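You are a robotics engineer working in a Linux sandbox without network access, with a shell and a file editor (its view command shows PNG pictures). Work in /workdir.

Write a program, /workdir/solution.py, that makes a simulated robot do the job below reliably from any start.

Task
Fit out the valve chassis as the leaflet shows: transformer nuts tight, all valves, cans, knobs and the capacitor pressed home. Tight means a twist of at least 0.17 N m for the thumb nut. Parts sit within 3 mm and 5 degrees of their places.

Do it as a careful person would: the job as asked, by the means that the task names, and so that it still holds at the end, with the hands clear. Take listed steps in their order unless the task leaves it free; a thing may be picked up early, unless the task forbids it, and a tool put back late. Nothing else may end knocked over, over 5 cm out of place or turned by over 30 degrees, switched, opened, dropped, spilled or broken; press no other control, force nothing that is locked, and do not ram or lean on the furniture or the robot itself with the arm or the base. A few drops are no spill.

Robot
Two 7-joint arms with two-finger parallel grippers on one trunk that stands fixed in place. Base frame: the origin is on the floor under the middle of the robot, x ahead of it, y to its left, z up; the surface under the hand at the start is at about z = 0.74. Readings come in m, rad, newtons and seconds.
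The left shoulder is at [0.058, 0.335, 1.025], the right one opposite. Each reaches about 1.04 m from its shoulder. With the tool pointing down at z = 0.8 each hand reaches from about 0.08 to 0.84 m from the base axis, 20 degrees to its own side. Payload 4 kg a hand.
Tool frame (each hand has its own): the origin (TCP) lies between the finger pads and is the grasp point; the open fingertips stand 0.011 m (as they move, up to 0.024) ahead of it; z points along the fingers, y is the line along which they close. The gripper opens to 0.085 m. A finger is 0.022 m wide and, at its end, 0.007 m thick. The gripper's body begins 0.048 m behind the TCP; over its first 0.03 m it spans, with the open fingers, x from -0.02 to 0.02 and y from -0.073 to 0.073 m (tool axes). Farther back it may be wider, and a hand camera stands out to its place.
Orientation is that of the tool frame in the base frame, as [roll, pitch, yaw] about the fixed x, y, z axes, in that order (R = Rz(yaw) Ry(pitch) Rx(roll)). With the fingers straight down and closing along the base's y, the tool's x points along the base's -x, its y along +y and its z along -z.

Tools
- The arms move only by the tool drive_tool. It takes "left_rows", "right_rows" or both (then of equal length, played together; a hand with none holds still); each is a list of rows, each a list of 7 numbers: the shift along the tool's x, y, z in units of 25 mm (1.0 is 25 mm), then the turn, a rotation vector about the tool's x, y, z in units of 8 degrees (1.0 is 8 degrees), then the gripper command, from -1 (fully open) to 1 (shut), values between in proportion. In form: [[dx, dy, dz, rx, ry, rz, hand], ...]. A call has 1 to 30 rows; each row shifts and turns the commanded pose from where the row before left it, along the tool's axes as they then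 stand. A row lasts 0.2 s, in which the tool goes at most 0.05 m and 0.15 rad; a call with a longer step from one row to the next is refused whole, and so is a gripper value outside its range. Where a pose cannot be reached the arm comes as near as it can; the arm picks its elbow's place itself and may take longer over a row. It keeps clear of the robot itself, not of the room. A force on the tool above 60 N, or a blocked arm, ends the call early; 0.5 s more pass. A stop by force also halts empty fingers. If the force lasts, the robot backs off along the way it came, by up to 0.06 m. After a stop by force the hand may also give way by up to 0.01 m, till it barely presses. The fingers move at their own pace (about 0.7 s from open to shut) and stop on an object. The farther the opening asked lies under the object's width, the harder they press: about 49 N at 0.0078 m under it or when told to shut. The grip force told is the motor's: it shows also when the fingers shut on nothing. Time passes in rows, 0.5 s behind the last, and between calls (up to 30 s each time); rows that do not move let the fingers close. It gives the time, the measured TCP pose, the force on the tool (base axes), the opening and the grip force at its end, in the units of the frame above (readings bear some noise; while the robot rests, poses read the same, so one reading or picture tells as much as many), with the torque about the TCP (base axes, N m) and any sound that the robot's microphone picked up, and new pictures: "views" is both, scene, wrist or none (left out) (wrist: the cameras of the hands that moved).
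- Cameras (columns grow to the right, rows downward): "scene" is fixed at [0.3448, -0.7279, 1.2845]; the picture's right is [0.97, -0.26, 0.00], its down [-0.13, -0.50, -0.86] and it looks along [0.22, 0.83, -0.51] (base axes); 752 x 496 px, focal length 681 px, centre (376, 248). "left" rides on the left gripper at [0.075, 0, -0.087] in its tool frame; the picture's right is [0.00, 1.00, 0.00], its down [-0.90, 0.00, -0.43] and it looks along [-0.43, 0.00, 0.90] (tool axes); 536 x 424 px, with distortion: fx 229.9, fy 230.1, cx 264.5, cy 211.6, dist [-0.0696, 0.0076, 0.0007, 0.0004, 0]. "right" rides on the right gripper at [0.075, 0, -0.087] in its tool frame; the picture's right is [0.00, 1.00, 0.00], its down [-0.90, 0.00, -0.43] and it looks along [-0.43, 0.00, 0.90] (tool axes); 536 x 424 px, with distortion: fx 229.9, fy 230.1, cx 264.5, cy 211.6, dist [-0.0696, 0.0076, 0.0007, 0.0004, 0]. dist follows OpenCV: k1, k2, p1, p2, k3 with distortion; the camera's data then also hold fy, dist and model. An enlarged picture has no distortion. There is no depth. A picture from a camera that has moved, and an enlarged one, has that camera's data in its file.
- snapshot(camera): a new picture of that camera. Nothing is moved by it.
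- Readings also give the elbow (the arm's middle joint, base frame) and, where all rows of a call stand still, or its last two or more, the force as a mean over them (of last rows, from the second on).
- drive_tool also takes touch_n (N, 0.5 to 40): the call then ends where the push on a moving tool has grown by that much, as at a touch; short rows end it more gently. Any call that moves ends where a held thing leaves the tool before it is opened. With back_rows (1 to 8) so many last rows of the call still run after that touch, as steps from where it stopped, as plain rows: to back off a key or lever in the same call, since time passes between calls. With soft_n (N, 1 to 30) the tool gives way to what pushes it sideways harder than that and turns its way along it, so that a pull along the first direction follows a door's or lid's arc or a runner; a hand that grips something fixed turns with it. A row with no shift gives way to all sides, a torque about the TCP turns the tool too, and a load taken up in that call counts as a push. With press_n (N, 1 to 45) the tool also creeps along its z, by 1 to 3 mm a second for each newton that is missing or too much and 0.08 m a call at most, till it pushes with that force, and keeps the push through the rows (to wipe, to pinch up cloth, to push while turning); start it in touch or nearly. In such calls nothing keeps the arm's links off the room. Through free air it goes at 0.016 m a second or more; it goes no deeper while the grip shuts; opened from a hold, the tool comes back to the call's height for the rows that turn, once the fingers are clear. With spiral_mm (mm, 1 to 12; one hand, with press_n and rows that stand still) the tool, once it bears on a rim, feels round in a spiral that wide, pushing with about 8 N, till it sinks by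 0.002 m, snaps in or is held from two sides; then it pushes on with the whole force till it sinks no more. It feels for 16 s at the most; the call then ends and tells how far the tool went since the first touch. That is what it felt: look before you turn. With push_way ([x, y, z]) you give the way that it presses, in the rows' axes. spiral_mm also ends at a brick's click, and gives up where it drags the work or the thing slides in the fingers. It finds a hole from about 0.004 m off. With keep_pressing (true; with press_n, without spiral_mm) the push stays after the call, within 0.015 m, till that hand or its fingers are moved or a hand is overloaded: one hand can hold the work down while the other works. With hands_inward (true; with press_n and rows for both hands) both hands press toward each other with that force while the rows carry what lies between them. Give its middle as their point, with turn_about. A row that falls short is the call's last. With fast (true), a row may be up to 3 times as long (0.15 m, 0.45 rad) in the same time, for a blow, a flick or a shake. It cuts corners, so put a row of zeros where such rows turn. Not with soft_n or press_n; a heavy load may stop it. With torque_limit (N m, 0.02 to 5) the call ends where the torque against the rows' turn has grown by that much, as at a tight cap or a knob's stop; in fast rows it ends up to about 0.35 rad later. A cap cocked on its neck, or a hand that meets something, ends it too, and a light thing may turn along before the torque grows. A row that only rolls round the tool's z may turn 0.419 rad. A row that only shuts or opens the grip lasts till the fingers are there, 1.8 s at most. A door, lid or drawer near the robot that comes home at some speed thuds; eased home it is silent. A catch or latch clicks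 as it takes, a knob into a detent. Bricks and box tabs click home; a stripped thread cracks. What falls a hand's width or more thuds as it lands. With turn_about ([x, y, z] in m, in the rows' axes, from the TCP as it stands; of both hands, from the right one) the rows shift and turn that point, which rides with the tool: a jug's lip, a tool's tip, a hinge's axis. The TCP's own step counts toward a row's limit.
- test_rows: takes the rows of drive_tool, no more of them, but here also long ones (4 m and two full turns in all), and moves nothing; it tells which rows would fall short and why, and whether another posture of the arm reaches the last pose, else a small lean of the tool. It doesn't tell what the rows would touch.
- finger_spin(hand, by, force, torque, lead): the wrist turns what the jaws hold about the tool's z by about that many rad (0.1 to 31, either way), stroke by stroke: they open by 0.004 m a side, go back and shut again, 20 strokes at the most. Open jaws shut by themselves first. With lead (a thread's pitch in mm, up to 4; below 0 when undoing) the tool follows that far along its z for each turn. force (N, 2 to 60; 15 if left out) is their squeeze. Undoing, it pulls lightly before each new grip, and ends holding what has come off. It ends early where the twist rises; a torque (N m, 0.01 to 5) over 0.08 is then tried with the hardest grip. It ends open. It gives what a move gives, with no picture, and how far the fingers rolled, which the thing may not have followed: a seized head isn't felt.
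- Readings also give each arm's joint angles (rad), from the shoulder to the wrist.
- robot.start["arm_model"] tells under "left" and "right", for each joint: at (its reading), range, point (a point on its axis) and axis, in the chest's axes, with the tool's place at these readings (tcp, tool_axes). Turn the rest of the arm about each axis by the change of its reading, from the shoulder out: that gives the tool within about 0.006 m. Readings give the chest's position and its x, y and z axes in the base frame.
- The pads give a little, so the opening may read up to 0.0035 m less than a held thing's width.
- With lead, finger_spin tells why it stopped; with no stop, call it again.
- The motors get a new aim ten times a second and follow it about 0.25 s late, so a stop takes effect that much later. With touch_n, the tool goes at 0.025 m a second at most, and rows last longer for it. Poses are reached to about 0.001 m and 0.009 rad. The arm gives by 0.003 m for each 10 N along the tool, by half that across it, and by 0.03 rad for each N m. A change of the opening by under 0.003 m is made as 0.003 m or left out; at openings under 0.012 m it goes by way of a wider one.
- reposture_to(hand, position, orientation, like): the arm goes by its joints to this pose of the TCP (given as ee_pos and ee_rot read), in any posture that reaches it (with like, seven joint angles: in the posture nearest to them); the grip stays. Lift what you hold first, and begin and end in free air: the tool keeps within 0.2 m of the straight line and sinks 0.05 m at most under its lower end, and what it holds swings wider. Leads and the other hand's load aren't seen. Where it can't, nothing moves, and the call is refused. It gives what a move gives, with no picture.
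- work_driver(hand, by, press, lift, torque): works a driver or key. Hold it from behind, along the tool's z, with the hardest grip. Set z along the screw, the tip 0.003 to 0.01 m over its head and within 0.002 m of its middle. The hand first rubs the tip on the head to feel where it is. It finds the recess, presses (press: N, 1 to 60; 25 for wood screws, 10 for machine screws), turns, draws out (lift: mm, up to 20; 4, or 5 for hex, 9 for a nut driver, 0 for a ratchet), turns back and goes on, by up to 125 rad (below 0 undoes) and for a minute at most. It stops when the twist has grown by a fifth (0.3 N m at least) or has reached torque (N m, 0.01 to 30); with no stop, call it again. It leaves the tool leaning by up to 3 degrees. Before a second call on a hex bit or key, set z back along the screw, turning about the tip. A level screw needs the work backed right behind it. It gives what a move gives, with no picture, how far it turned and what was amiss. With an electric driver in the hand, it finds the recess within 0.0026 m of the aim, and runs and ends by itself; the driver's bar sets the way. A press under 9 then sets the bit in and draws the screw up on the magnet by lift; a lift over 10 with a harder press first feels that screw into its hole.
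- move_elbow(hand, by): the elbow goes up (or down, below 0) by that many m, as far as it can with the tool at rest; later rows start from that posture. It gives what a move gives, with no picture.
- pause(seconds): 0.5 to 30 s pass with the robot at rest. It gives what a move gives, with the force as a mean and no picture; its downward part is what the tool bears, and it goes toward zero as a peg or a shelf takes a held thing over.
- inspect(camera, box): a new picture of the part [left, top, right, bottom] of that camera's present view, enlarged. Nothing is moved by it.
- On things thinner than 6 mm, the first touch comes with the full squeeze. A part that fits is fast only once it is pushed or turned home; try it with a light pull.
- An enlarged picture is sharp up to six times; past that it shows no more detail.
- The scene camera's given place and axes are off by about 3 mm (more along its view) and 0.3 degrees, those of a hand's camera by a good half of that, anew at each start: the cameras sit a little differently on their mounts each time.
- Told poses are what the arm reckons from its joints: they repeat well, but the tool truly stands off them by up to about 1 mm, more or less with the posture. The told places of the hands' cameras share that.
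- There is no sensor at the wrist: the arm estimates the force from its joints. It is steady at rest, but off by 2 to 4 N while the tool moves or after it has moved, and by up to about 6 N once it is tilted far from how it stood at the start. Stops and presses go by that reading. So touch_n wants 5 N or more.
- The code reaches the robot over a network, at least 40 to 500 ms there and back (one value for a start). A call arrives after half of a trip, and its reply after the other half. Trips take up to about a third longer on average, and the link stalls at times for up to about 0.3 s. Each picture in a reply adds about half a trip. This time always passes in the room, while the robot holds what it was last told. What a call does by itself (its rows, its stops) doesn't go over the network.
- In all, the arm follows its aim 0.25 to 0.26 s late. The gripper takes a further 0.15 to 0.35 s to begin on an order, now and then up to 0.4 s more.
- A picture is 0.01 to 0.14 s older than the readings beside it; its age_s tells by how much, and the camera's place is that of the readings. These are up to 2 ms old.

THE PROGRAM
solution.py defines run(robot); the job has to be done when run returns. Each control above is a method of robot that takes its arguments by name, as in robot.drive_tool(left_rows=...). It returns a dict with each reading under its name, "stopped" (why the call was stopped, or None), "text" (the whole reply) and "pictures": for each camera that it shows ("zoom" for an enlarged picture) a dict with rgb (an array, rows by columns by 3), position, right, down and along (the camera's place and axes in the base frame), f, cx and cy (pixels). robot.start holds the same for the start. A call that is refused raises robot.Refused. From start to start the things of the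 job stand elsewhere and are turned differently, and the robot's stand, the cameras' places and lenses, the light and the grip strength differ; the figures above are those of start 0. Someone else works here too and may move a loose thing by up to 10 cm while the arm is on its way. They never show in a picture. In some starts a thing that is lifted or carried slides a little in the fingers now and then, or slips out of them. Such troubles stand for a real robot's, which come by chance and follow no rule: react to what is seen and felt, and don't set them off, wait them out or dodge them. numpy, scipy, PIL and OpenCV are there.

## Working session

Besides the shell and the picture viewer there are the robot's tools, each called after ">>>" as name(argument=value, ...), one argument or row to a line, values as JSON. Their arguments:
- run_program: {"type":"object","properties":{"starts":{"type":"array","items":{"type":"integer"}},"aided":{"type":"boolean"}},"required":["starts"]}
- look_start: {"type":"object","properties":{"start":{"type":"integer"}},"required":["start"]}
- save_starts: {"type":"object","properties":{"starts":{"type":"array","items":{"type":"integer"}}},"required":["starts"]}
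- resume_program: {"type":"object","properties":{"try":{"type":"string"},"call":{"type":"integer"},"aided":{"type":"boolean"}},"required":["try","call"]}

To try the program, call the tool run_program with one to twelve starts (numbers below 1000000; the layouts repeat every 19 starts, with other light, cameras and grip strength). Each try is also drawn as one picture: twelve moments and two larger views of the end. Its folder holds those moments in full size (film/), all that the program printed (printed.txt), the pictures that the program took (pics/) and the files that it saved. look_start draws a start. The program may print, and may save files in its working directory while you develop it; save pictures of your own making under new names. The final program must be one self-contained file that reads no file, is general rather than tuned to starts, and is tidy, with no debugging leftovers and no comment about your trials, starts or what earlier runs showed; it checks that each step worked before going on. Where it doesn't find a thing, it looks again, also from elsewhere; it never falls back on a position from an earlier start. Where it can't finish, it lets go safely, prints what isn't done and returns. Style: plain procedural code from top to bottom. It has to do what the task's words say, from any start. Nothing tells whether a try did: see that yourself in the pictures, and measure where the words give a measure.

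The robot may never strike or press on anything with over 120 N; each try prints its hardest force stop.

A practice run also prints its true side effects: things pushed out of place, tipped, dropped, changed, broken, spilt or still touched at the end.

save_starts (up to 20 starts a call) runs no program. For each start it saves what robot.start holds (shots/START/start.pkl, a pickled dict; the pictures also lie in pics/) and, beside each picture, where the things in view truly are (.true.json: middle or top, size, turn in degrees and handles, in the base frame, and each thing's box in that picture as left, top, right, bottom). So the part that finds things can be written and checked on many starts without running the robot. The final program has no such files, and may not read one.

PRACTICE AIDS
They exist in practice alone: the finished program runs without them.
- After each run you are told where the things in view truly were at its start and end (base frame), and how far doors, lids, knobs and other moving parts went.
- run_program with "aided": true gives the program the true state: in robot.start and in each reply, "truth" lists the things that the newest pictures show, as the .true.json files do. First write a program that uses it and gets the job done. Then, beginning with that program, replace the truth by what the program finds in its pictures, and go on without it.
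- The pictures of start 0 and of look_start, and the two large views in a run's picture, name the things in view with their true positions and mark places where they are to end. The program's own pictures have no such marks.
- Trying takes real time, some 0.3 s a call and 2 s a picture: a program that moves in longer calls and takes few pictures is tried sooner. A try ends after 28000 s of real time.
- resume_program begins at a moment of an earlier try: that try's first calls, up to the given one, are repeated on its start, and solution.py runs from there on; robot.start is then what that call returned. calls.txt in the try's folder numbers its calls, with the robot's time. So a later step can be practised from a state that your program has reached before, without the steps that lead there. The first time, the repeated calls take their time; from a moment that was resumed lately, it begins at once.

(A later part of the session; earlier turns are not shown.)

```bash
cd /workdir && cat build.sh && wc -l src/*.py && ls exp tmp data runs
```

```text
#!/bin/bash
cd /workdir
if [ -n "$1" ]; then cat $(ls src/*.py | grep -v 90_run) "$@" > solution.py; else cat src/*.py > solution.py; fi
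python3 -m py_compile solution.py
   76 src/10_head.py
  139 src/15_models.py
  206 src/20_arm.py
  135 src/30_camera.py
  244 src/40_find.py
   79 src/50_look.py
  187 src/60_plan.py
  159 src/70_act.py
   64 src/90_run.py
 1289 total
data:
survey0.pkl
survey1.pkl
survey10.pkl
survey11.pkl
survey12.pkl
survey13.pkl
survey14.pkl
survey15.pkl
survey16.pkl
survey17.pkl
survey18.pkl
survey2.pkl
survey3.pkl
survey4.pkl
survey5.pkl
survey6.pkl
survey7.pkl
survey8.pkl
survey9.pkl
world0.pkl
world1.pkl
world10.pkl
world11.pkl
world12.pkl
world13.pkl
world14.pkl
world15.pkl
world16.pkl
world17.pkl
world18.pkl
world2.pkl
world3.pkl
world4.pkl
world5.pkl
world6.pkl
world7.pkl
world8.pkl
world9.pkl

exp:
e1.py
e2.py
e3.py
e4.py
e5.py
util.py

runs:
002_start0
003_start0
004_start0
005_start0
005_start1
005_start2
005_start3
006_start10
006_start11
006_start4
006_start5
006_start6
006_start7
006_start8
006_start9
007_start12
007_start13
007_start14
007_start15
007_start16
007_start17
007_start18
008_start0
009_start0
010_start2
011_start21
012_start40
012_start59
012_start78
012_start97

tmp:
a.png
a.txt
align.py
align.txt
aligned.pkl
b.png
b.txt
base.py
c.txt
colours.py
crop.py
dev.py
evalall.sh
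evalfind.py
fit.pkl
fitch.py
geo.py
m.png
m0.png
m1.png
m2.png
mktruth.py
mont.py
mosaic.py
q.py
truth.py
truthitems.pkl
```

```bash
cd /workdir && cat src/10_head.py src/15_models.py
```

```text
"""Fit out the valve chassis in the leaflet's order."""
from functools import cache
from itertools import product
from types import SimpleNamespace

import cv2
import numpy as np
from scipy.optimize import least_squares
from scipy.spatial.transform import Rotation

HANDS = ("left", "right")
OTHER = {"left": "right", "right": "left"}
SIDE = {"left": 1.0, "right": -1.0}
UP = np.array([0.0, 0.0, 1.0])
TABLE, FAR_EDGE = 0.74, 0.945
FULL_OPEN = 0.085
MAT = np.array([80.0, 140.0, 118.0])
CAMERA_AT = np.array([0.075, 0.0, -0.087])
CAMERA_AXES = np.array([[0.0, -0.903, -0.43], [1.0, 0.0, 0.0], [0.0, -0.43, 0.903]])
SHOULDER = {hand: np.array([0.058, 0.335 * SIDE[hand], 1.025]) for hand in HANDS}
UPPER_ARM, FOREARM, WRIST_BACK = 0.4208, 0.3143, 0.3095
MAX_STRETCH = 0.728
DETOUR = 12.0


class Trouble(Exception):
    """A step did not work out as it should."""


# ---------------------------------------------------------------- geometry

def unit(v):
    v = np.asarray(v, float)
    return v / np.linalg.norm(v)


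def turn(vector):
    """Rotation matrix of a rotation vector."""
    x, y, z = vector
    angle = np.sqrt(x * x + y * y + z * z)
    if angle < 1e-12:
        return np.eye(3)
    k = np.array([[0, -z, y], [z, 0, -x], [-y, x, 0]]) / angle
    return np.eye(3) + np.sin(angle) * k + (1 - np.cos(angle)) * k @ k


def turn_vector(matrix):
    return Rotation.from_matrix(matrix).as_rotvec()


def yawed(angle):
    return turn([0.0, 0.0, angle])


def heading(angle):
    return np.array([np.cos(angle), np.sin(angle), 0.0])


def swing(a, b):
    """Rotation vector of the shortest turn from direction a to direction b."""
    axis = np.cross(a, b)
    size = np.linalg.norm(axis)
    return axis * (np.arctan2(size, a @ b) / size) if size > 1e-9 else np.zeros(3)


def tool_axes(camera_side, pointing):
    """Tool orientation with the fingers along `pointing` and the camera toward `camera_side`."""
    z = unit(pointing)
    x = unit(camera_side - z * (camera_side @ z))
    return np.column_stack([x, np.cross(z, x), z])


def tip_ahead(opening):
    """How far the fingertips stand ahead of the TCP at this opening."""
    return np.sqrt(0.0575 ** 2 - (opening / 2 - 0.0057) ** 2) - 0.033


# ---------------------------------------------------------------- what the things look like (mm, RGB)

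def features(rgb):
    """Colours as two hue values and a brightness, all zero on the bench mat."""
    def raw(colour):
        red, green, blue = np.moveaxis(np.asarray(colour, np.float32), -1, 0)
        total = red + green + blue + 30
        return np.stack([10 * (red - green) / total, 10 * (blue - green) / total, np.log(total)], -1)
    return raw(rgb) - raw(MAT)


def band(low, high, radius, colour, at=(0, 0), taper=1.0, glass=False):
    """A round piece of a shape, from `low` to `high` along the shape's axis."""
    angles = np.arange(12) * np.pi / 6
    return prism(low, high, 1.02 * radius * np.column_stack([np.cos(angles), np.sin(angles)]), colour, at, taper, glass)


def block(low, high, size, colour, at=(0, 0)):
    corners = np.tile([[1, 1], [-1, 1], [-1, -1], [1, -1]], (3, 1))
    return prism(low, high, corners * size / 2, colour, at, 1.0, False)


def prism(low, high, outline, colour, at, taper, glass):
    points = np.vstack([np.column_stack([outline + at, [low] * 12]), np.column_stack([outline * taper + at, [high] * 12])])
    return points, [*features(colour).tolist(), 1.0], glass


def shape(pieces, length, radius=0.0, count=0, pins=0.0, dome=0.0):
    """A kind of thing. Its frame lies at the middle of its length, with z from its base to its top."""
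    points = (np.array([piece[0] for piece in pieces]) - [0, 0, length / 2]) / 1000
    return SimpleNamespace(points=points, colours=np.array([piece[1] for piece in pieces]),
                           glass=np.array([piece[2] for piece in pieces]),
                           length=length / 1000, radius=radius / 1000, count=count, pins=pins / 1000, dome=dome / 1000)


def valve(length, radius, count, pins, base, base_colour):
    tint, dome = (31, 59, 47), length - 0.6 * radius
    return shape([band(base, dome, radius, tint, glass=True), band(dome, length, 0.9 * radius, tint, taper=0.5, glass=True),
                  band(0, 6.5, pins, (95, 115, 105)), band(6.5, base, radius, base_colour),
                  band(base, dome, 0.7 * radius, (62, 68, 62)), band(dome, length - 1.5, 0.75 * radius, (62, 73, 66), taper=0.5)],
                 length, radius, count, pins, dome=radius)


def rack(size, holes):
    return shape([block(0, 15, size, (100, 85, 45)), block(15, 15.1, size, WOOD),
                  *[band(15.1, 15.2, radius, (85, 65, 45), (x, y)) for x, y, radius in holes]], 15)


BLACK, YELLOW, CREAM, STEEL = (12, 15, 12), (210, 175, 50), (225, 220, 187), (115, 119, 115)
BRASS, WOOD, ALUMINIUM = (180, 148, 36), (225, 190, 120), (196, 198, 194)
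BACKDROPS = np.column_stack([features([MAT, WOOD, ALUMINIUM]), np.zeros(3)])
PLATE, RING_TOP, PLATE_SIZE = 45, 54, (298, 158)
STUDS, SHAFTS, LABELS = ((-108, 0), (-108, 52)), ((20, -57), (100, -57)), ((-14, -60), (66.5, -60))
SOCKETS = {"capacitor": (16.4, 10.6, (58, 85, 165), [(-108, -54)]),
           "large valve": (16.9, 11.2, (55, 55, 53), [(-38, 52)]),
           "tall valve": (11.9, 7.8, (95, 67, 55), [(20, 52), (70, 52), (120, 52)]),
           "small valve": (10.2, 5.3, (200, 198, 186), [(-40, -2), (40, -2), (120, -2)]),
           "coil can": (13.4, 9.2, (195, 115, 50), [(0, -2), (80, -2)])}
RINGS = [(at, outer, inner, colour) for outer, inner, colour, places in SOCKETS.values() for at in places]
RACK_HOLES = {"small rack": [(-65, 0, 8), (-5, 0, 8), (60, 0, 9.5)],
              "large rack": [(-55, 30, 5.5), (0, 30, 5.5), (55, 30, 5.5), (-85, -30, 10), (-25, -30, 6.8), (30, -30, 6.8), (85, -30, 6.8)]}
LANDMARKS = ([(*at, RING_TOP) for at, *_ in RINGS] + [(*at, PLATE) for at in SHAFTS + LABELS]
             + [(x * PLATE_SIZE[0] / 2, y * PLATE_SIZE[1] / 2, PLATE) for x in (-1, 1) for y in (-1, 1)])
LEAFLET_WIDTH, LEAFLET_SLANT, LEAFLET_LEAN = 0.411, 0.3, np.radians(30)
FLAT_PARTS = ("transformer", "nut", "knob")
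USUAL_FIT = {"small valve": 0.72, "tall valve": 0.74, "large valve": 0.73, "screening can": 0.76}
SIZES = {"chassis": (300, 160), "small rack": (190, 60), "large rack": (230, 120), "transformer": (52, 72)}
SHAPES = {
    "chassis": shape([block(0, PLATE, SIZES["chassis"], (43, 68, 56)), block(PLATE, PLATE + 0.1, PLATE_SIZE, ALUMINIUM),
                      *[block(PLATE + 0.1, PLATE + 0.2, (34, 8), (110, 110, 108), at) for at in LABELS],
                      *[band(PLATE, RING_TOP, outer, colour, at) for at, outer, inner, colour in RINGS],
                      *[band(RING_TOP, RING_TOP + 0.1, inner, (42, 36, 32), at) for at, outer, inner, colour in RINGS],
                      *[band(PLATE, 91, 2.5, STEEL, at) for at in STUDS],
                      *[band(PLATE, 48, 6.5, YELLOW, at) for at in SHAFTS], *[band(48, 60.5, 3, STEEL, at) for at in SHAFTS]], 0),
    "leaflet": shape([(np.array([[x, y, z] for x, z in [(0, 0), (150, 260), (200, 0)] * 4 for y in (-205, 205)]), [*features((175, 172, 165)).tolist(), 1.0], False)], 0),
    "small rack": rack(SIZES["small rack"], RACK_HOLES["small rack"]),
    "large rack": rack(SIZES["large rack"], RACK_HOLES["large rack"]),
    "transformer": shape([block(0.1, 35, SIZES["transformer"], (12, 27, 18)), block(35, 35.1, SIZES["transformer"], (52, 72, 55)),
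                          block(35.1, 37, (44, 24), YELLOW),
                          *[band(low, low + 0.1, 3.8, BLACK, (0, y)) for low in (0, 35.1) for y in (-26, 26)]], 37, 26, 1),
    "nut": shape([band(0.1, 13, 12.8, (95, 90, 30)), band(0, 0.1, 12.8, BRASS), band(13, 13.1, 12.8, BRASS),
                  band(-0.1, 0, 2.8, (40, 35, 15)), band(13.1, 13.2, 2.8, (40, 35, 15))], 13, 12.8, 2),
    "capacitor": shape([band(0, 6.5, 7, (65, 105, 90)), band(6.5, 64.5, 15.5, (29, 63, 130)), band(64.5, 65, 13, (35, 65, 56))],
                       65, 15.5, 1, 8),
    "large valve": valve(89, 15.5, 1, 9, 26, (48, 41, 32)),
    "tall valve": valve(73, 11, 3, 6, 10, (110, 128, 120)),
    "small valve": valve(51, 9.5, 3, 5, 10, (110, 128, 120)),
    "screening can": shape([band(0, 0.1, 11, BLACK), band(0.1, 58, 13, (31, 37, 35)), band(58, 58.9, 7, (130, 140, 132)),
                            band(58.9, 59, 4, BLACK)], 59, 13, 3),
    "coil can": shape([band(0, 6.5, 6, (65, 105, 85)), band(6.5, 54.5, 13, (105, 66, 23)), band(54.5, 56, 3, BLACK)], 56, 13, 2, 7),
    "knob": shape([band(0, 0.1, 3.5, (60, 60, 50)), band(0.1, 16, 12.8, (107, 115, 86)), band(16, 16.9, 12, CREAM),
                   band(16.9, 17, 8, YELLOW)], 17, 12.8, 2),
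}
PARTS = [kind for kind, model in SHAPES.items() if model.count]

# The leaflet's steps: each kind with its places on the chassis and the height of its base there.
LEAFLET = [("transformer", [(-108, 26)], PLATE), ("nut", STUDS, 80),
           *[(kind, SOCKETS[kind][3], 47.5) for kind in ("capacitor", "large valve", "tall valve", "small valve")],
           ("screening can", SOCKETS["small valve"][3], PLATE), ("coil can", SOCKETS["coil can"][3], 47.5), ("knob", SHAFTS, 49)]
STEPS = [(kind, (*at, base + 500 * SHAPES[kind].length)) for kind, places, base in LEAFLET for at in places]


def thing(kind, centre, axes):
    return SimpleNamespace(kind=kind, centre=np.array(centre, float), axes=axes, fit=-1.0)


def spot_on(item, x, y, z):
    """A point given in mm in a thing's frame."""
    return item.centre + item.axes @ np.array([x, y, z]) / 1000



def solids_of(item):
    """A thing as boxes (three half sizes) and cylinders (radius and half length), each with its centre and axes."""
    model = SHAPES[item.kind]
    if item.kind == "chassis":
        posts = [(at, outer, RING_TOP) for at, outer, *_ in RINGS] + [(at, 2.5, 91) for at in STUDS] + [(at, 3, 60.5) for at in SHAFTS]
        return ([(spot_on(item, 0, 0, PLATE / 2), item.axes, np.array([*SIZES["chassis"], PLATE]) / 2000)]
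                + [(spot_on(item, *at, top / 2), item.axes, np.array([radius, top / 2]) / 1000) for at, radius, top in posts])
    if item.kind == "leaflet":
        axes = item.axes @ turn([0, LEAFLET_LEAN, 0])
        return [(item.centre + axes @ [0.15, 0, LEAFLET_SLANT / 2], axes, np.array([0.3, LEAFLET_WIDTH + 0.01, LEAFLET_SLANT]) / 2)]
    if item.kind in SIZES:
        return [(item.centre, item.axes, np.array([*SIZES[item.kind], 1000 * model.length]) / 2000)]
    return [(item.centre, item.axes, np.array([model.radius, model.length / 2]))]


def clearance(points, solids):
    """The least distance of these points from the solids; below 0 inside one."""
    least = 1.0
    for centre, axes, half in solids:
        local = np.abs((points - centre) @ axes)
        if len(half) == 2:
            local = np.column_stack([np.hypot(local[:, 0], local[:, 1]), local[:, 2]])
        beyond = local - half
        least = min(least, (np.linalg.norm(np.maximum(beyond, 0), axis=1) + np.minimum(beyond.max(1), 0)).min())
    return least
```

```bash
cd /workdir && cat src/20_arm.py src/30_camera.py
```

```text
# ---------------------------------------------------------------- arms

def pose_of(job, hand):
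    return np.array(job.now[hand + "_ee_pos"]), Rotation.from_euler("xyz", job.now[hand + "_ee_rot"]).as_matrix()


def apart(a, b):
    """The distance and the angle between two poses."""
    return np.linalg.norm(a[0] - b[0]), np.arccos(np.clip((np.trace(a[1].T @ b[1]) - 1) / 2, -1, 1))


def shifted(pose, by):
    return pose[0] + by, pose[1]


def backed_off(pose, distance):
    return shifted(pose, -distance * pose[1][:, 2])


def posture(hand, pose):
    """Stretch, wrist bend and wrist roll of an arm at a pose, with its elbow uppermost."""
    reach = pose[0] - WRIST_BACK * pose[1][:, 2] - SHOULDER[hand]
    stretch = np.linalg.norm(reach)
    line, span = reach / stretch, min(max(stretch, 0.12), UPPER_ARM + FOREARM - 1e-4)
    along = (UPPER_ARM ** 2 - FOREARM ** 2 + span ** 2) / (2 * span)
    elbow = along * line + np.sqrt(UPPER_ARM ** 2 - along ** 2) * unit(UP - line * line[2])
    forearm = unit(reach - elbow) @ pose[1]
    return stretch, np.arctan2(np.hypot(forearm[0], forearm[1]), forearm[2]), np.arctan2(-forearm[1], forearm[0])


def strain(hand, *poses):
    """0 for easy poses, growing toward the arm's limits; above 1 they are not to be used."""
    return max(max(0.0, (stretch - 0.68) / (MAX_STRETCH - 0.68), (0.34 - stretch) / 0.06, (bend - 1.7) / 0.25,
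                   (0.7 - bend) / 0.35, (abs(roll) - 2.4) / 0.45) for stretch, bend, roll in (posture(hand, pose) for pose in poses))


def within_reach(hand, pose):
    """The pose, drawn in toward the shoulder if the arm would be overstretched."""
    reach = pose[0] - WRIST_BACK * pose[1][:, 2] - SHOULDER[hand]
    share = min(1.0, np.sqrt(MAX_STRETCH ** 2 - reach[2] ** 2) / np.linalg.norm(reach[:2]))
    return shifted(pose, (share - 1) * reach * [1, 1, 0])


@cache
def gripper_points(opening):
    """Points all over the hand at this opening, in the tool frame."""
    gap, tip = 500 * opening, 1000 * tip_ahead(opening)
    boxes = [(-11, 11, gap, gap + 7, tip - 6.5, tip, 6), (-11, 11, gap, gap + 13, tip - 37, tip - 6.5, 7),
             (-15, 15, gap, gap + 28, tip - 46, tip - 39, 10), (-18, 18, gap + 10, 0.7 * gap + 40, -37, -37, 12),
             (-20, 20, 0, 0.4 * gap + 53, -52, -52, 14), (-20, 20, 0, 73, -75, -75, 14), (-55, 100, 0, 18, -83, -83, 18),
             (-55, 100, 0, 38, -120, -100, 26), (-45, 80, 0, 48, -170, -140, 32), (-45, 45, 0, 45, -330, -220, 55)]
    points = np.vstack([np.stack(np.meshgrid(*[np.linspace(low, high, int(np.ceil((high - low) / box[6])) + 1)
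                                               for low, high in np.reshape(box[:6], (3, 2))]), -1).reshape(-1, 3) for box in boxes])
    return np.vstack([points, points * [1, -1, 1]]) / 1000


def hand_points(pose, opening, hold=None):
    """Points all over the hand, and over what it holds, in the base frame."""
    points = gripper_points(round(opening, 3))
    if hold:
        points = np.vstack([points, hold.centre + SHAPES[hold.kind].points.reshape(-1, 3)[::3] @ hold.axes.T])
    return pose[0] + points @ pose[1].T


def obstacles(job, without=None):
    """The solids of all that is known to stand on or round the bench."""
    surroundings = [(np.array([0.6, job.wall + 0.5, 1.0]), np.eye(3), np.array([1.0, 0.5, 1.0])),
                    (np.array([FAR_EDGE + 0.5, 0.0, TABLE]), np.eye(3), np.array([0.5, 1.0, 0.08]))]
    return surroundings + [solid for item in fixtures(job) + job.loose if item is not without for solid in solids_of(item)]


def room_at(solids, poses, opening, hold=None):
    """The least gap between a hand at these poses and the solids or the bench."""
    points = np.vstack([hand_points(pose, opening, hold) for pose in poses])
    return min(clearance(points, solids), points[:, 2].min() - TABLE)


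def line_to(start, goal, step=0.045):
    """Poses, a row apart, along a straight line."""
    distance, angle = apart(start, goal)
    spin = turn_vector(goal[1] @ start[1].T)
    count = int(np.ceil(max(distance / step, angle / 0.13, 1)))
    return [(start[0] + (goal[0] - start[0]) * share, turn(spin * share) @ start[1]) for share in np.arange(1, count + 1) / count]


def arc_to(hand, start, goal, roll):
    """Poses, a row apart, with the wrist going straight and rolling, from `roll` on, the way round that it can."""
    lean = swing(start[1][:, 2], goal[1][:, 2])
    twist = turn_vector((turn(lean) @ start[1]).T @ goal[1])[2]
    wrist, last_wrist = backed_off(start, WRIST_BACK)[0], backed_off(goal, WRIST_BACK)[0]

    def at(share):
        axes = turn(lean * share) @ start[1] @ yawed(twist * share)
        return wrist + (last_wrist - wrist) * share + WRIST_BACK * axes[:, 2], axes

    rolls = np.unwrap([roll] + [posture(hand, at(share))[2] for share in np.linspace(0, 1, 9)])
    twist -= 2 * np.pi * np.round(rolls[-1] / (2 * np.pi))
    fine = [at(share) for share in np.linspace(0, 1, 21)]
    count = int(np.ceil(max(1, *(20 * max(np.divide(apart(a, b), (0.047, 0.14))) for a, b in zip(fine, fine[1:])))))
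    return [at(share) for share in np.arange(1, count + 1) / count]


def route(job, hand, goal):
    """The lowest way to a pose that keeps the hand and its load clear of everything."""
    start, solids, hold = job.aim[hand], obstacles(job), job.hold[hand]
    opening = max(job.now[hand + "_width"], job.opening[hand])
    roll = SIDE[hand] * job.now[hand + "_joint angles"][6]
    lowest, highest = sorted((start[0][2], goal[0][2]))
    ways = []
    for back in (0.0, 0.08, 0.16):
        for height in (lowest, *(highest + np.array([0, 0.025, 0.05, 0.08, 0.12]))):
            above = [pose if height <= pose[0][2] and not back else
                     within_reach(hand, shifted(pose, [-back * (pose[0][0] > 0.6), 0, max(height - pose[0][2], 0)])) for pose in (start, goal)]
            across = arc_to(hand, *above, roll)
            path = (line_to(start, above[0]) if above[0] is not start else []) + across + (line_to(above[1], goal) if above[1] is not goal else [])
            checked = [pose for a, b in zip([above[0]] + across, across) for pose in line_to(a, b, 0.024)]
            ways.append((room_at(solids, [above[0]] + checked, opening, hold), path))
            if ways[-1][0] > 0.013:
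                return path
    return max(ways, key=lambda way: way[0])[1]


def rows_along(start, poses, opening):
    grip = float(np.clip(1 - 2 * opening / FULL_OPEN, -1, 1))
    rows = []
    for (position, axes), (next_position, next_axes) in zip([start] + poses, poses):
        shift, spin = (next_position - position) @ axes / 0.025, turn_vector(axes.T @ next_axes) / np.radians(8)
        rows.append([*shift.tolist(), *spin.tolist(), grip])
    return rows


def padded(paths):
    count = max(len(poses) for poses in paths.values())
    return {hand: poses + poses[-1:] * (count - len(poses)) for hand, poses in paths.items()}


def drive(job, paths, **options):
    """Run one hand, or both together, through lists of poses. Tells why they stopped early, if they did."""
    paths = padded(paths)
    rows = {hand + "_rows": rows_along(job.aim[hand], poses, job.opening[hand]) for hand, poses in paths.items()}
    for first in range(0, max(map(len, rows.values())), 30):
        job.now = job.robot.drive_tool(**{name: each[first:first + 30] for name, each in rows.items()}, views="none", **options)
        if job.now["stopped"]:
            break
    for hand, poses in paths.items():
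        measured = pose_of(job, hand)
        distance, angle = apart(poses[-1], measured)
        trust = 1.0 if job.now["stopped"] or "press_n" in options or distance > 0.0025 or angle > 0.02 else 0.3
        job.aim[hand] = (poses[-1][0] + trust * (measured[0] - poses[-1][0]),
                         turn(trust * turn_vector(measured[1] @ poses[-1][1].T)) @ poses[-1][1])
    for hand in HANDS:
        if job.hold[hand] and (job.now[hand + "_width"] < 0.008 or "left the tool" in (job.now["stopped"] or "")):
            raise Trouble(f"the {job.hold[hand].kind} slipped out of the fingers")
    return job.now["stopped"]


def glide(job, hand, goal, **options):
    """A short straight move; in small steps where it is to end at a touch."""
    return drive(job, {hand: line_to(job.aim[hand], goal, 0.005 if "touch_n" in options else 0.045)}, **options)


def would_meet(job, paths):
    """Whether the two hands come closer on their ways than they are at either end."""
    left, right = ([job.aim[hand]] + poses for hand, poses in padded(paths).items())
    spine = np.array([0.0, 0.08, 0.16, 0.24, 0.31])[:, None]
    gaps = [np.linalg.norm((a[0] - spine * a[1][:, 2])[:, None] - (b[0] - spine * b[1][:, 2]), axis=-1).min() for a, b in zip(left, right)]
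    return min(gaps) < min(0.2, gaps[0] - 0.01, gaps[-1] - 0.01)


def travel(job, goals):
    """Bring hands to their poses through free air: together, or in the order given where they would meet."""
    for _ in range(3):
        paths = {hand: route(job, hand, goal) for hand, goal in goals.items()
                 if np.max(np.divide(apart(job.aim[hand], goal), (0.004, 0.03))) > 1}
        if not paths:
            return
        for group in [{hand: path} for hand, path in paths.items()] if len(paths) == 2 and would_meet(job, paths) else [paths]:
            if drive(job, group):
                raise Trouble("an arm was stopped on its way")
        for hand in paths:
            if job.now[hand + "_elbow"][2] < SHOULDER[hand][2]:
                job.now = job.robot.move_elbow(hand=hand, by=0.4)
    if any(apart(job.aim[hand], goal)[0] > 0.01 for hand, goal in goals.items()):
        raise Trouble("an arm did not get where it should")


def parked(hand):
    return np.array([0.42, 0.47 * SIDE[hand], 0.98]), tool_axes(heading(0), -UP)


def send(job, hand, goal):
    """One hand goes to a pose while the other gets out of its way."""
    travel(job, {OTHER[hand]: parked(OTHER[hand]), hand: goal})


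def set_grip(job, hand, opening):
    job.opening[hand] = opening
    drive(job, {hand: [job.aim[hand]]})
    return job.now[hand + "_width"]


def let_go(job, hand, slack):
    job.hold[hand] = None
    set_grip(job, hand, min(job.now[hand + "_width"] + slack, FULL_OPEN))


# ---------------------------------------------------------------- pictures

def project(view, points):
    local = (np.asarray(points) - view.position) @ view.axes
    return local[..., :2] / local[..., 2:] * view.focal + view.centre


def back_project(view, pixels, height):
    """Where the rays through these pixels meet a level plane."""
    pixels = np.asarray(pixels, float)
    rays = np.concatenate([(pixels - view.centre) / view.focal, np.ones(pixels.shape[:-1] + (1,))], -1) @ view.axes.T
    return view.position + rays * ((height - view.position[2]) / rays[..., 2:])


def remount(view, mount):
    """Set a view's camera by the measured error of its mount."""
    view.position = view.told_position + view.told_axes @ mount[:3]
    view.axes = view.told_axes @ turn(mount[3:])
    return view


def make_view(picture, hand, mount):
    """A picture with its camera, its light evened out so that the bench mat has a standard green all over."""
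    rgb = cv2.GaussianBlur(picture["rgb"].astype(np.float32), (0, 0), 0.7)
    sample = cv2.resize(rgb, None, fx=0.25, fy=0.25, interpolation=cv2.INTER_AREA)
    red, green, blue = np.moveaxis(sample, -1, 0)
    mat = (green > 1.35 * red) & (green > blue) & (blue > red) & (green > 35)
    light = np.tile(MAT.astype(np.float32), sample.shape[:2] + (1,))
    if mat.mean() > 0.04:
        blur = 0.25 * picture["f"] * 0.035 / (picture["position"][2] - TABLE)
        weight = (cv2.erode(mat.astype(np.float32), np.ones((3, 3))) * (green / 140) ** 2)[..., None]
        usual = np.percentile(sample[mat], 70, axis=0)
        light = (cv2.GaussianBlur(sample * weight, (0, 0), blur) + 0.02 * usual) / (cv2.GaussianBlur(weight, (0, 0), blur)[..., None] + 0.02)
    told = np.column_stack([picture["right"], picture["down"], picture["along"]])
    view = SimpleNamespace(hand=hand, image=features(rgb * cv2.resize(MAT / light, rgb.shape[1::-1])), focal=picture["f"],
                           centre=np.array([picture["cx"], picture["cy"]]) - 0.5,
                           told_position=np.array(picture["position"]), told_axes=Rotation.from_matrix(told).as_matrix())
    return remount(view, mount)


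def margin_in(view, points):
    """How many pixels inside the picture these points lie."""
    pixels = project(view, points)
    return np.minimum(pixels, np.array(view.image.shape[1::-1]) - 1 - pixels).min(-1)


def top_view(view, spot, half, scale):
    """The picture redrawn as if its camera looked straight down: at the height of `spot` it is a map of `scale` px/m."""
    def lens(camera):
        return np.array([[camera.focal, 0, camera.centre[0]], [0, camera.focal, camera.centre[1]], [0, 0, 1]])

    size = 2 * np.round(np.broadcast_to(half, 2) * scale).astype(int) + 1
    top = SimpleNamespace(position=view.position, axes=np.diag([1.0, -1.0, -1.0]), focal=scale * (view.position[2] - spot[2]),
                          centre=size // 2 - (spot - view.position)[:2] * [scale, -scale])
    warp = lens(view) @ view.axes.T @ top.axes @ np.linalg.inv(lens(top))
    shrink = view.focal / top.focal
    source = cv2.GaussianBlur(view.image, (0, 0), 0.4 * shrink) if shrink > 1.5 else view.image
    flags = cv2.INTER_LINEAR | cv2.WARP_INVERSE_MAP
    top.image = cv2.warpPerspective(source, warp, tuple(size.tolist()), flags=flags)
    top.seen = cv2.warpPerspective(np.ones(source.shape[:2], np.float32), warp, tuple(size.tolist()), flags=flags) > 0.99
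    return top


def draw(view, canvas, item):
    """Paint a thing as the camera would see it; the fourth channel marks its outline."""
    model = SHAPES[item.kind]
    pixels = np.round(8 * project(view, item.centre + model.points @ item.axes.T)).astype(np.int32)
    eye = (view.position - item.centre) @ item.axes[:, 2]
    distance = np.maximum(model.points[:, 0, 2] - eye, eye - model.points[:, -1, 2])
    foot = item.centre[2] - (model.radius if is_lying(item) else model.length / 2)
    seen_through = BACKDROPS[np.searchsorted([0.005, 0.03], foot - TABLE)]
    for i in np.argsort(-distance - model.glass, kind="stable"):
        cv2.fillConvexPoly(canvas, cv2.convexHull(pixels[i]), (model.colours[i] + model.glass[i] * seen_through).tolist(), shift=3)


def render(view, items):
    """What a top view would show of these things on the bare mat."""
    rows, columns = view.image.shape[:2]
    fine = SimpleNamespace(position=view.position, axes=view.axes, focal=2 * view.focal, centre=2 * view.centre + 0.5)
    canvas = np.zeros((2 * rows, 2 * columns, 4), np.float32)
    for item in sorted(items, key=lambda item: (item.kind in PARTS, -np.linalg.norm(item.centre - view.position))):
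        draw(fine, canvas, item)
    return cv2.resize(canvas, (columns, rows), interpolation=cv2.INTER_AREA)


def template(top, item, border):
    """A thing alone as a top view would show it, and the pixel of that small picture's corner."""
    pixels = project(top, item.centre + SHAPES[item.kind].points.reshape(-1, 3) @ item.axes.T)
    corner = np.floor(pixels.min(0)).astype(int) - border
    columns, rows = np.ceil(pixels.max(0)).astype(int) - corner + 1 + border
    window = SimpleNamespace(position=top.position, axes=top.axes, focal=top.focal, centre=top.centre - corner,
                             image=np.empty((rows, columns)))
    return render(window, [item]), corner


def set_background(top, items):
    """Prepare a top view for matching, given the things already known to be there."""
    top.known = render(top, items)[..., :3]
    image = np.where(top.seen[..., None], top.image, top.known)
    top.rest = ((image - top.known) ** 2).sum(-1)
    top.stack = np.dstack([2 * (image - top.known), (top.known ** 2 - image ** 2).sum(-1)])
    return top


def peak(scores):
    """Column and row of the best score, and the fraction of a pixel by which the true peak lies off them."""
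    y, x = np.add(np.unravel_index(scores[1:-1, 1:-1].argmax(), np.subtract(scores.shape, 2)), 1)
    lines = scores[y, x - 1:x + 2], scores[y - 1:y + 2, x]
    return x, y, np.array([np.clip((a - c) / min(2 * (a - 2 * b + c), -1e-6), -0.5, 0.5) for a, b, c in lines])


def match(top, item, reach):
    """Slide a thing by up to `reach` to where it and a clean margin round it explain a top view best.

    Its fit is 1 at best, and 0 where it explains nothing."""
    scale = top.focal / (top.position[2] - item.centre[2])
    border, span = int(round(0.004 * scale)), int(np.ceil(reach * scale))
    picture, corner = template(top, item, border)
    rows, columns = picture.shape[:2]
    low = np.maximum(corner - span, 0)
    window = np.s_[low[1]:max(corner[1] + rows + span, 0), low[0]:max(corner[0] + columns + span, 0)]
    found = thing(item.kind, item.centre, item.axes)
    if min(np.subtract(top.rest[window].shape, (rows, columns))) < 2:
        return found
    body = picture[..., 3]
    margin = cv2.dilate(body, cv2.getStructuringElement(cv2.MORPH_ELLIPSE, (2 * border + 1,) * 2)) - body
    scores = cv2.matchTemplate(top.stack[window], picture, cv2.TM_CCORR) - cv2.matchTemplate(top.rest[window], margin, cv2.TM_CCORR)
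    x, y, fraction = peak(scores)
    under = np.s_[low[1] + y:low[1] + y + rows, low[0] + x:low[0] + x + columns]
    contrast = picture[..., :3] - top.known[under] * picture[..., 3:]
    found.centre = back_project(top, project(top, item.centre) + low + (x, y) + fraction - corner, item.centre[2])
    found.fit = float(scores[y, x] / ((contrast ** 2).sum() + 1e-6))
    return found
```

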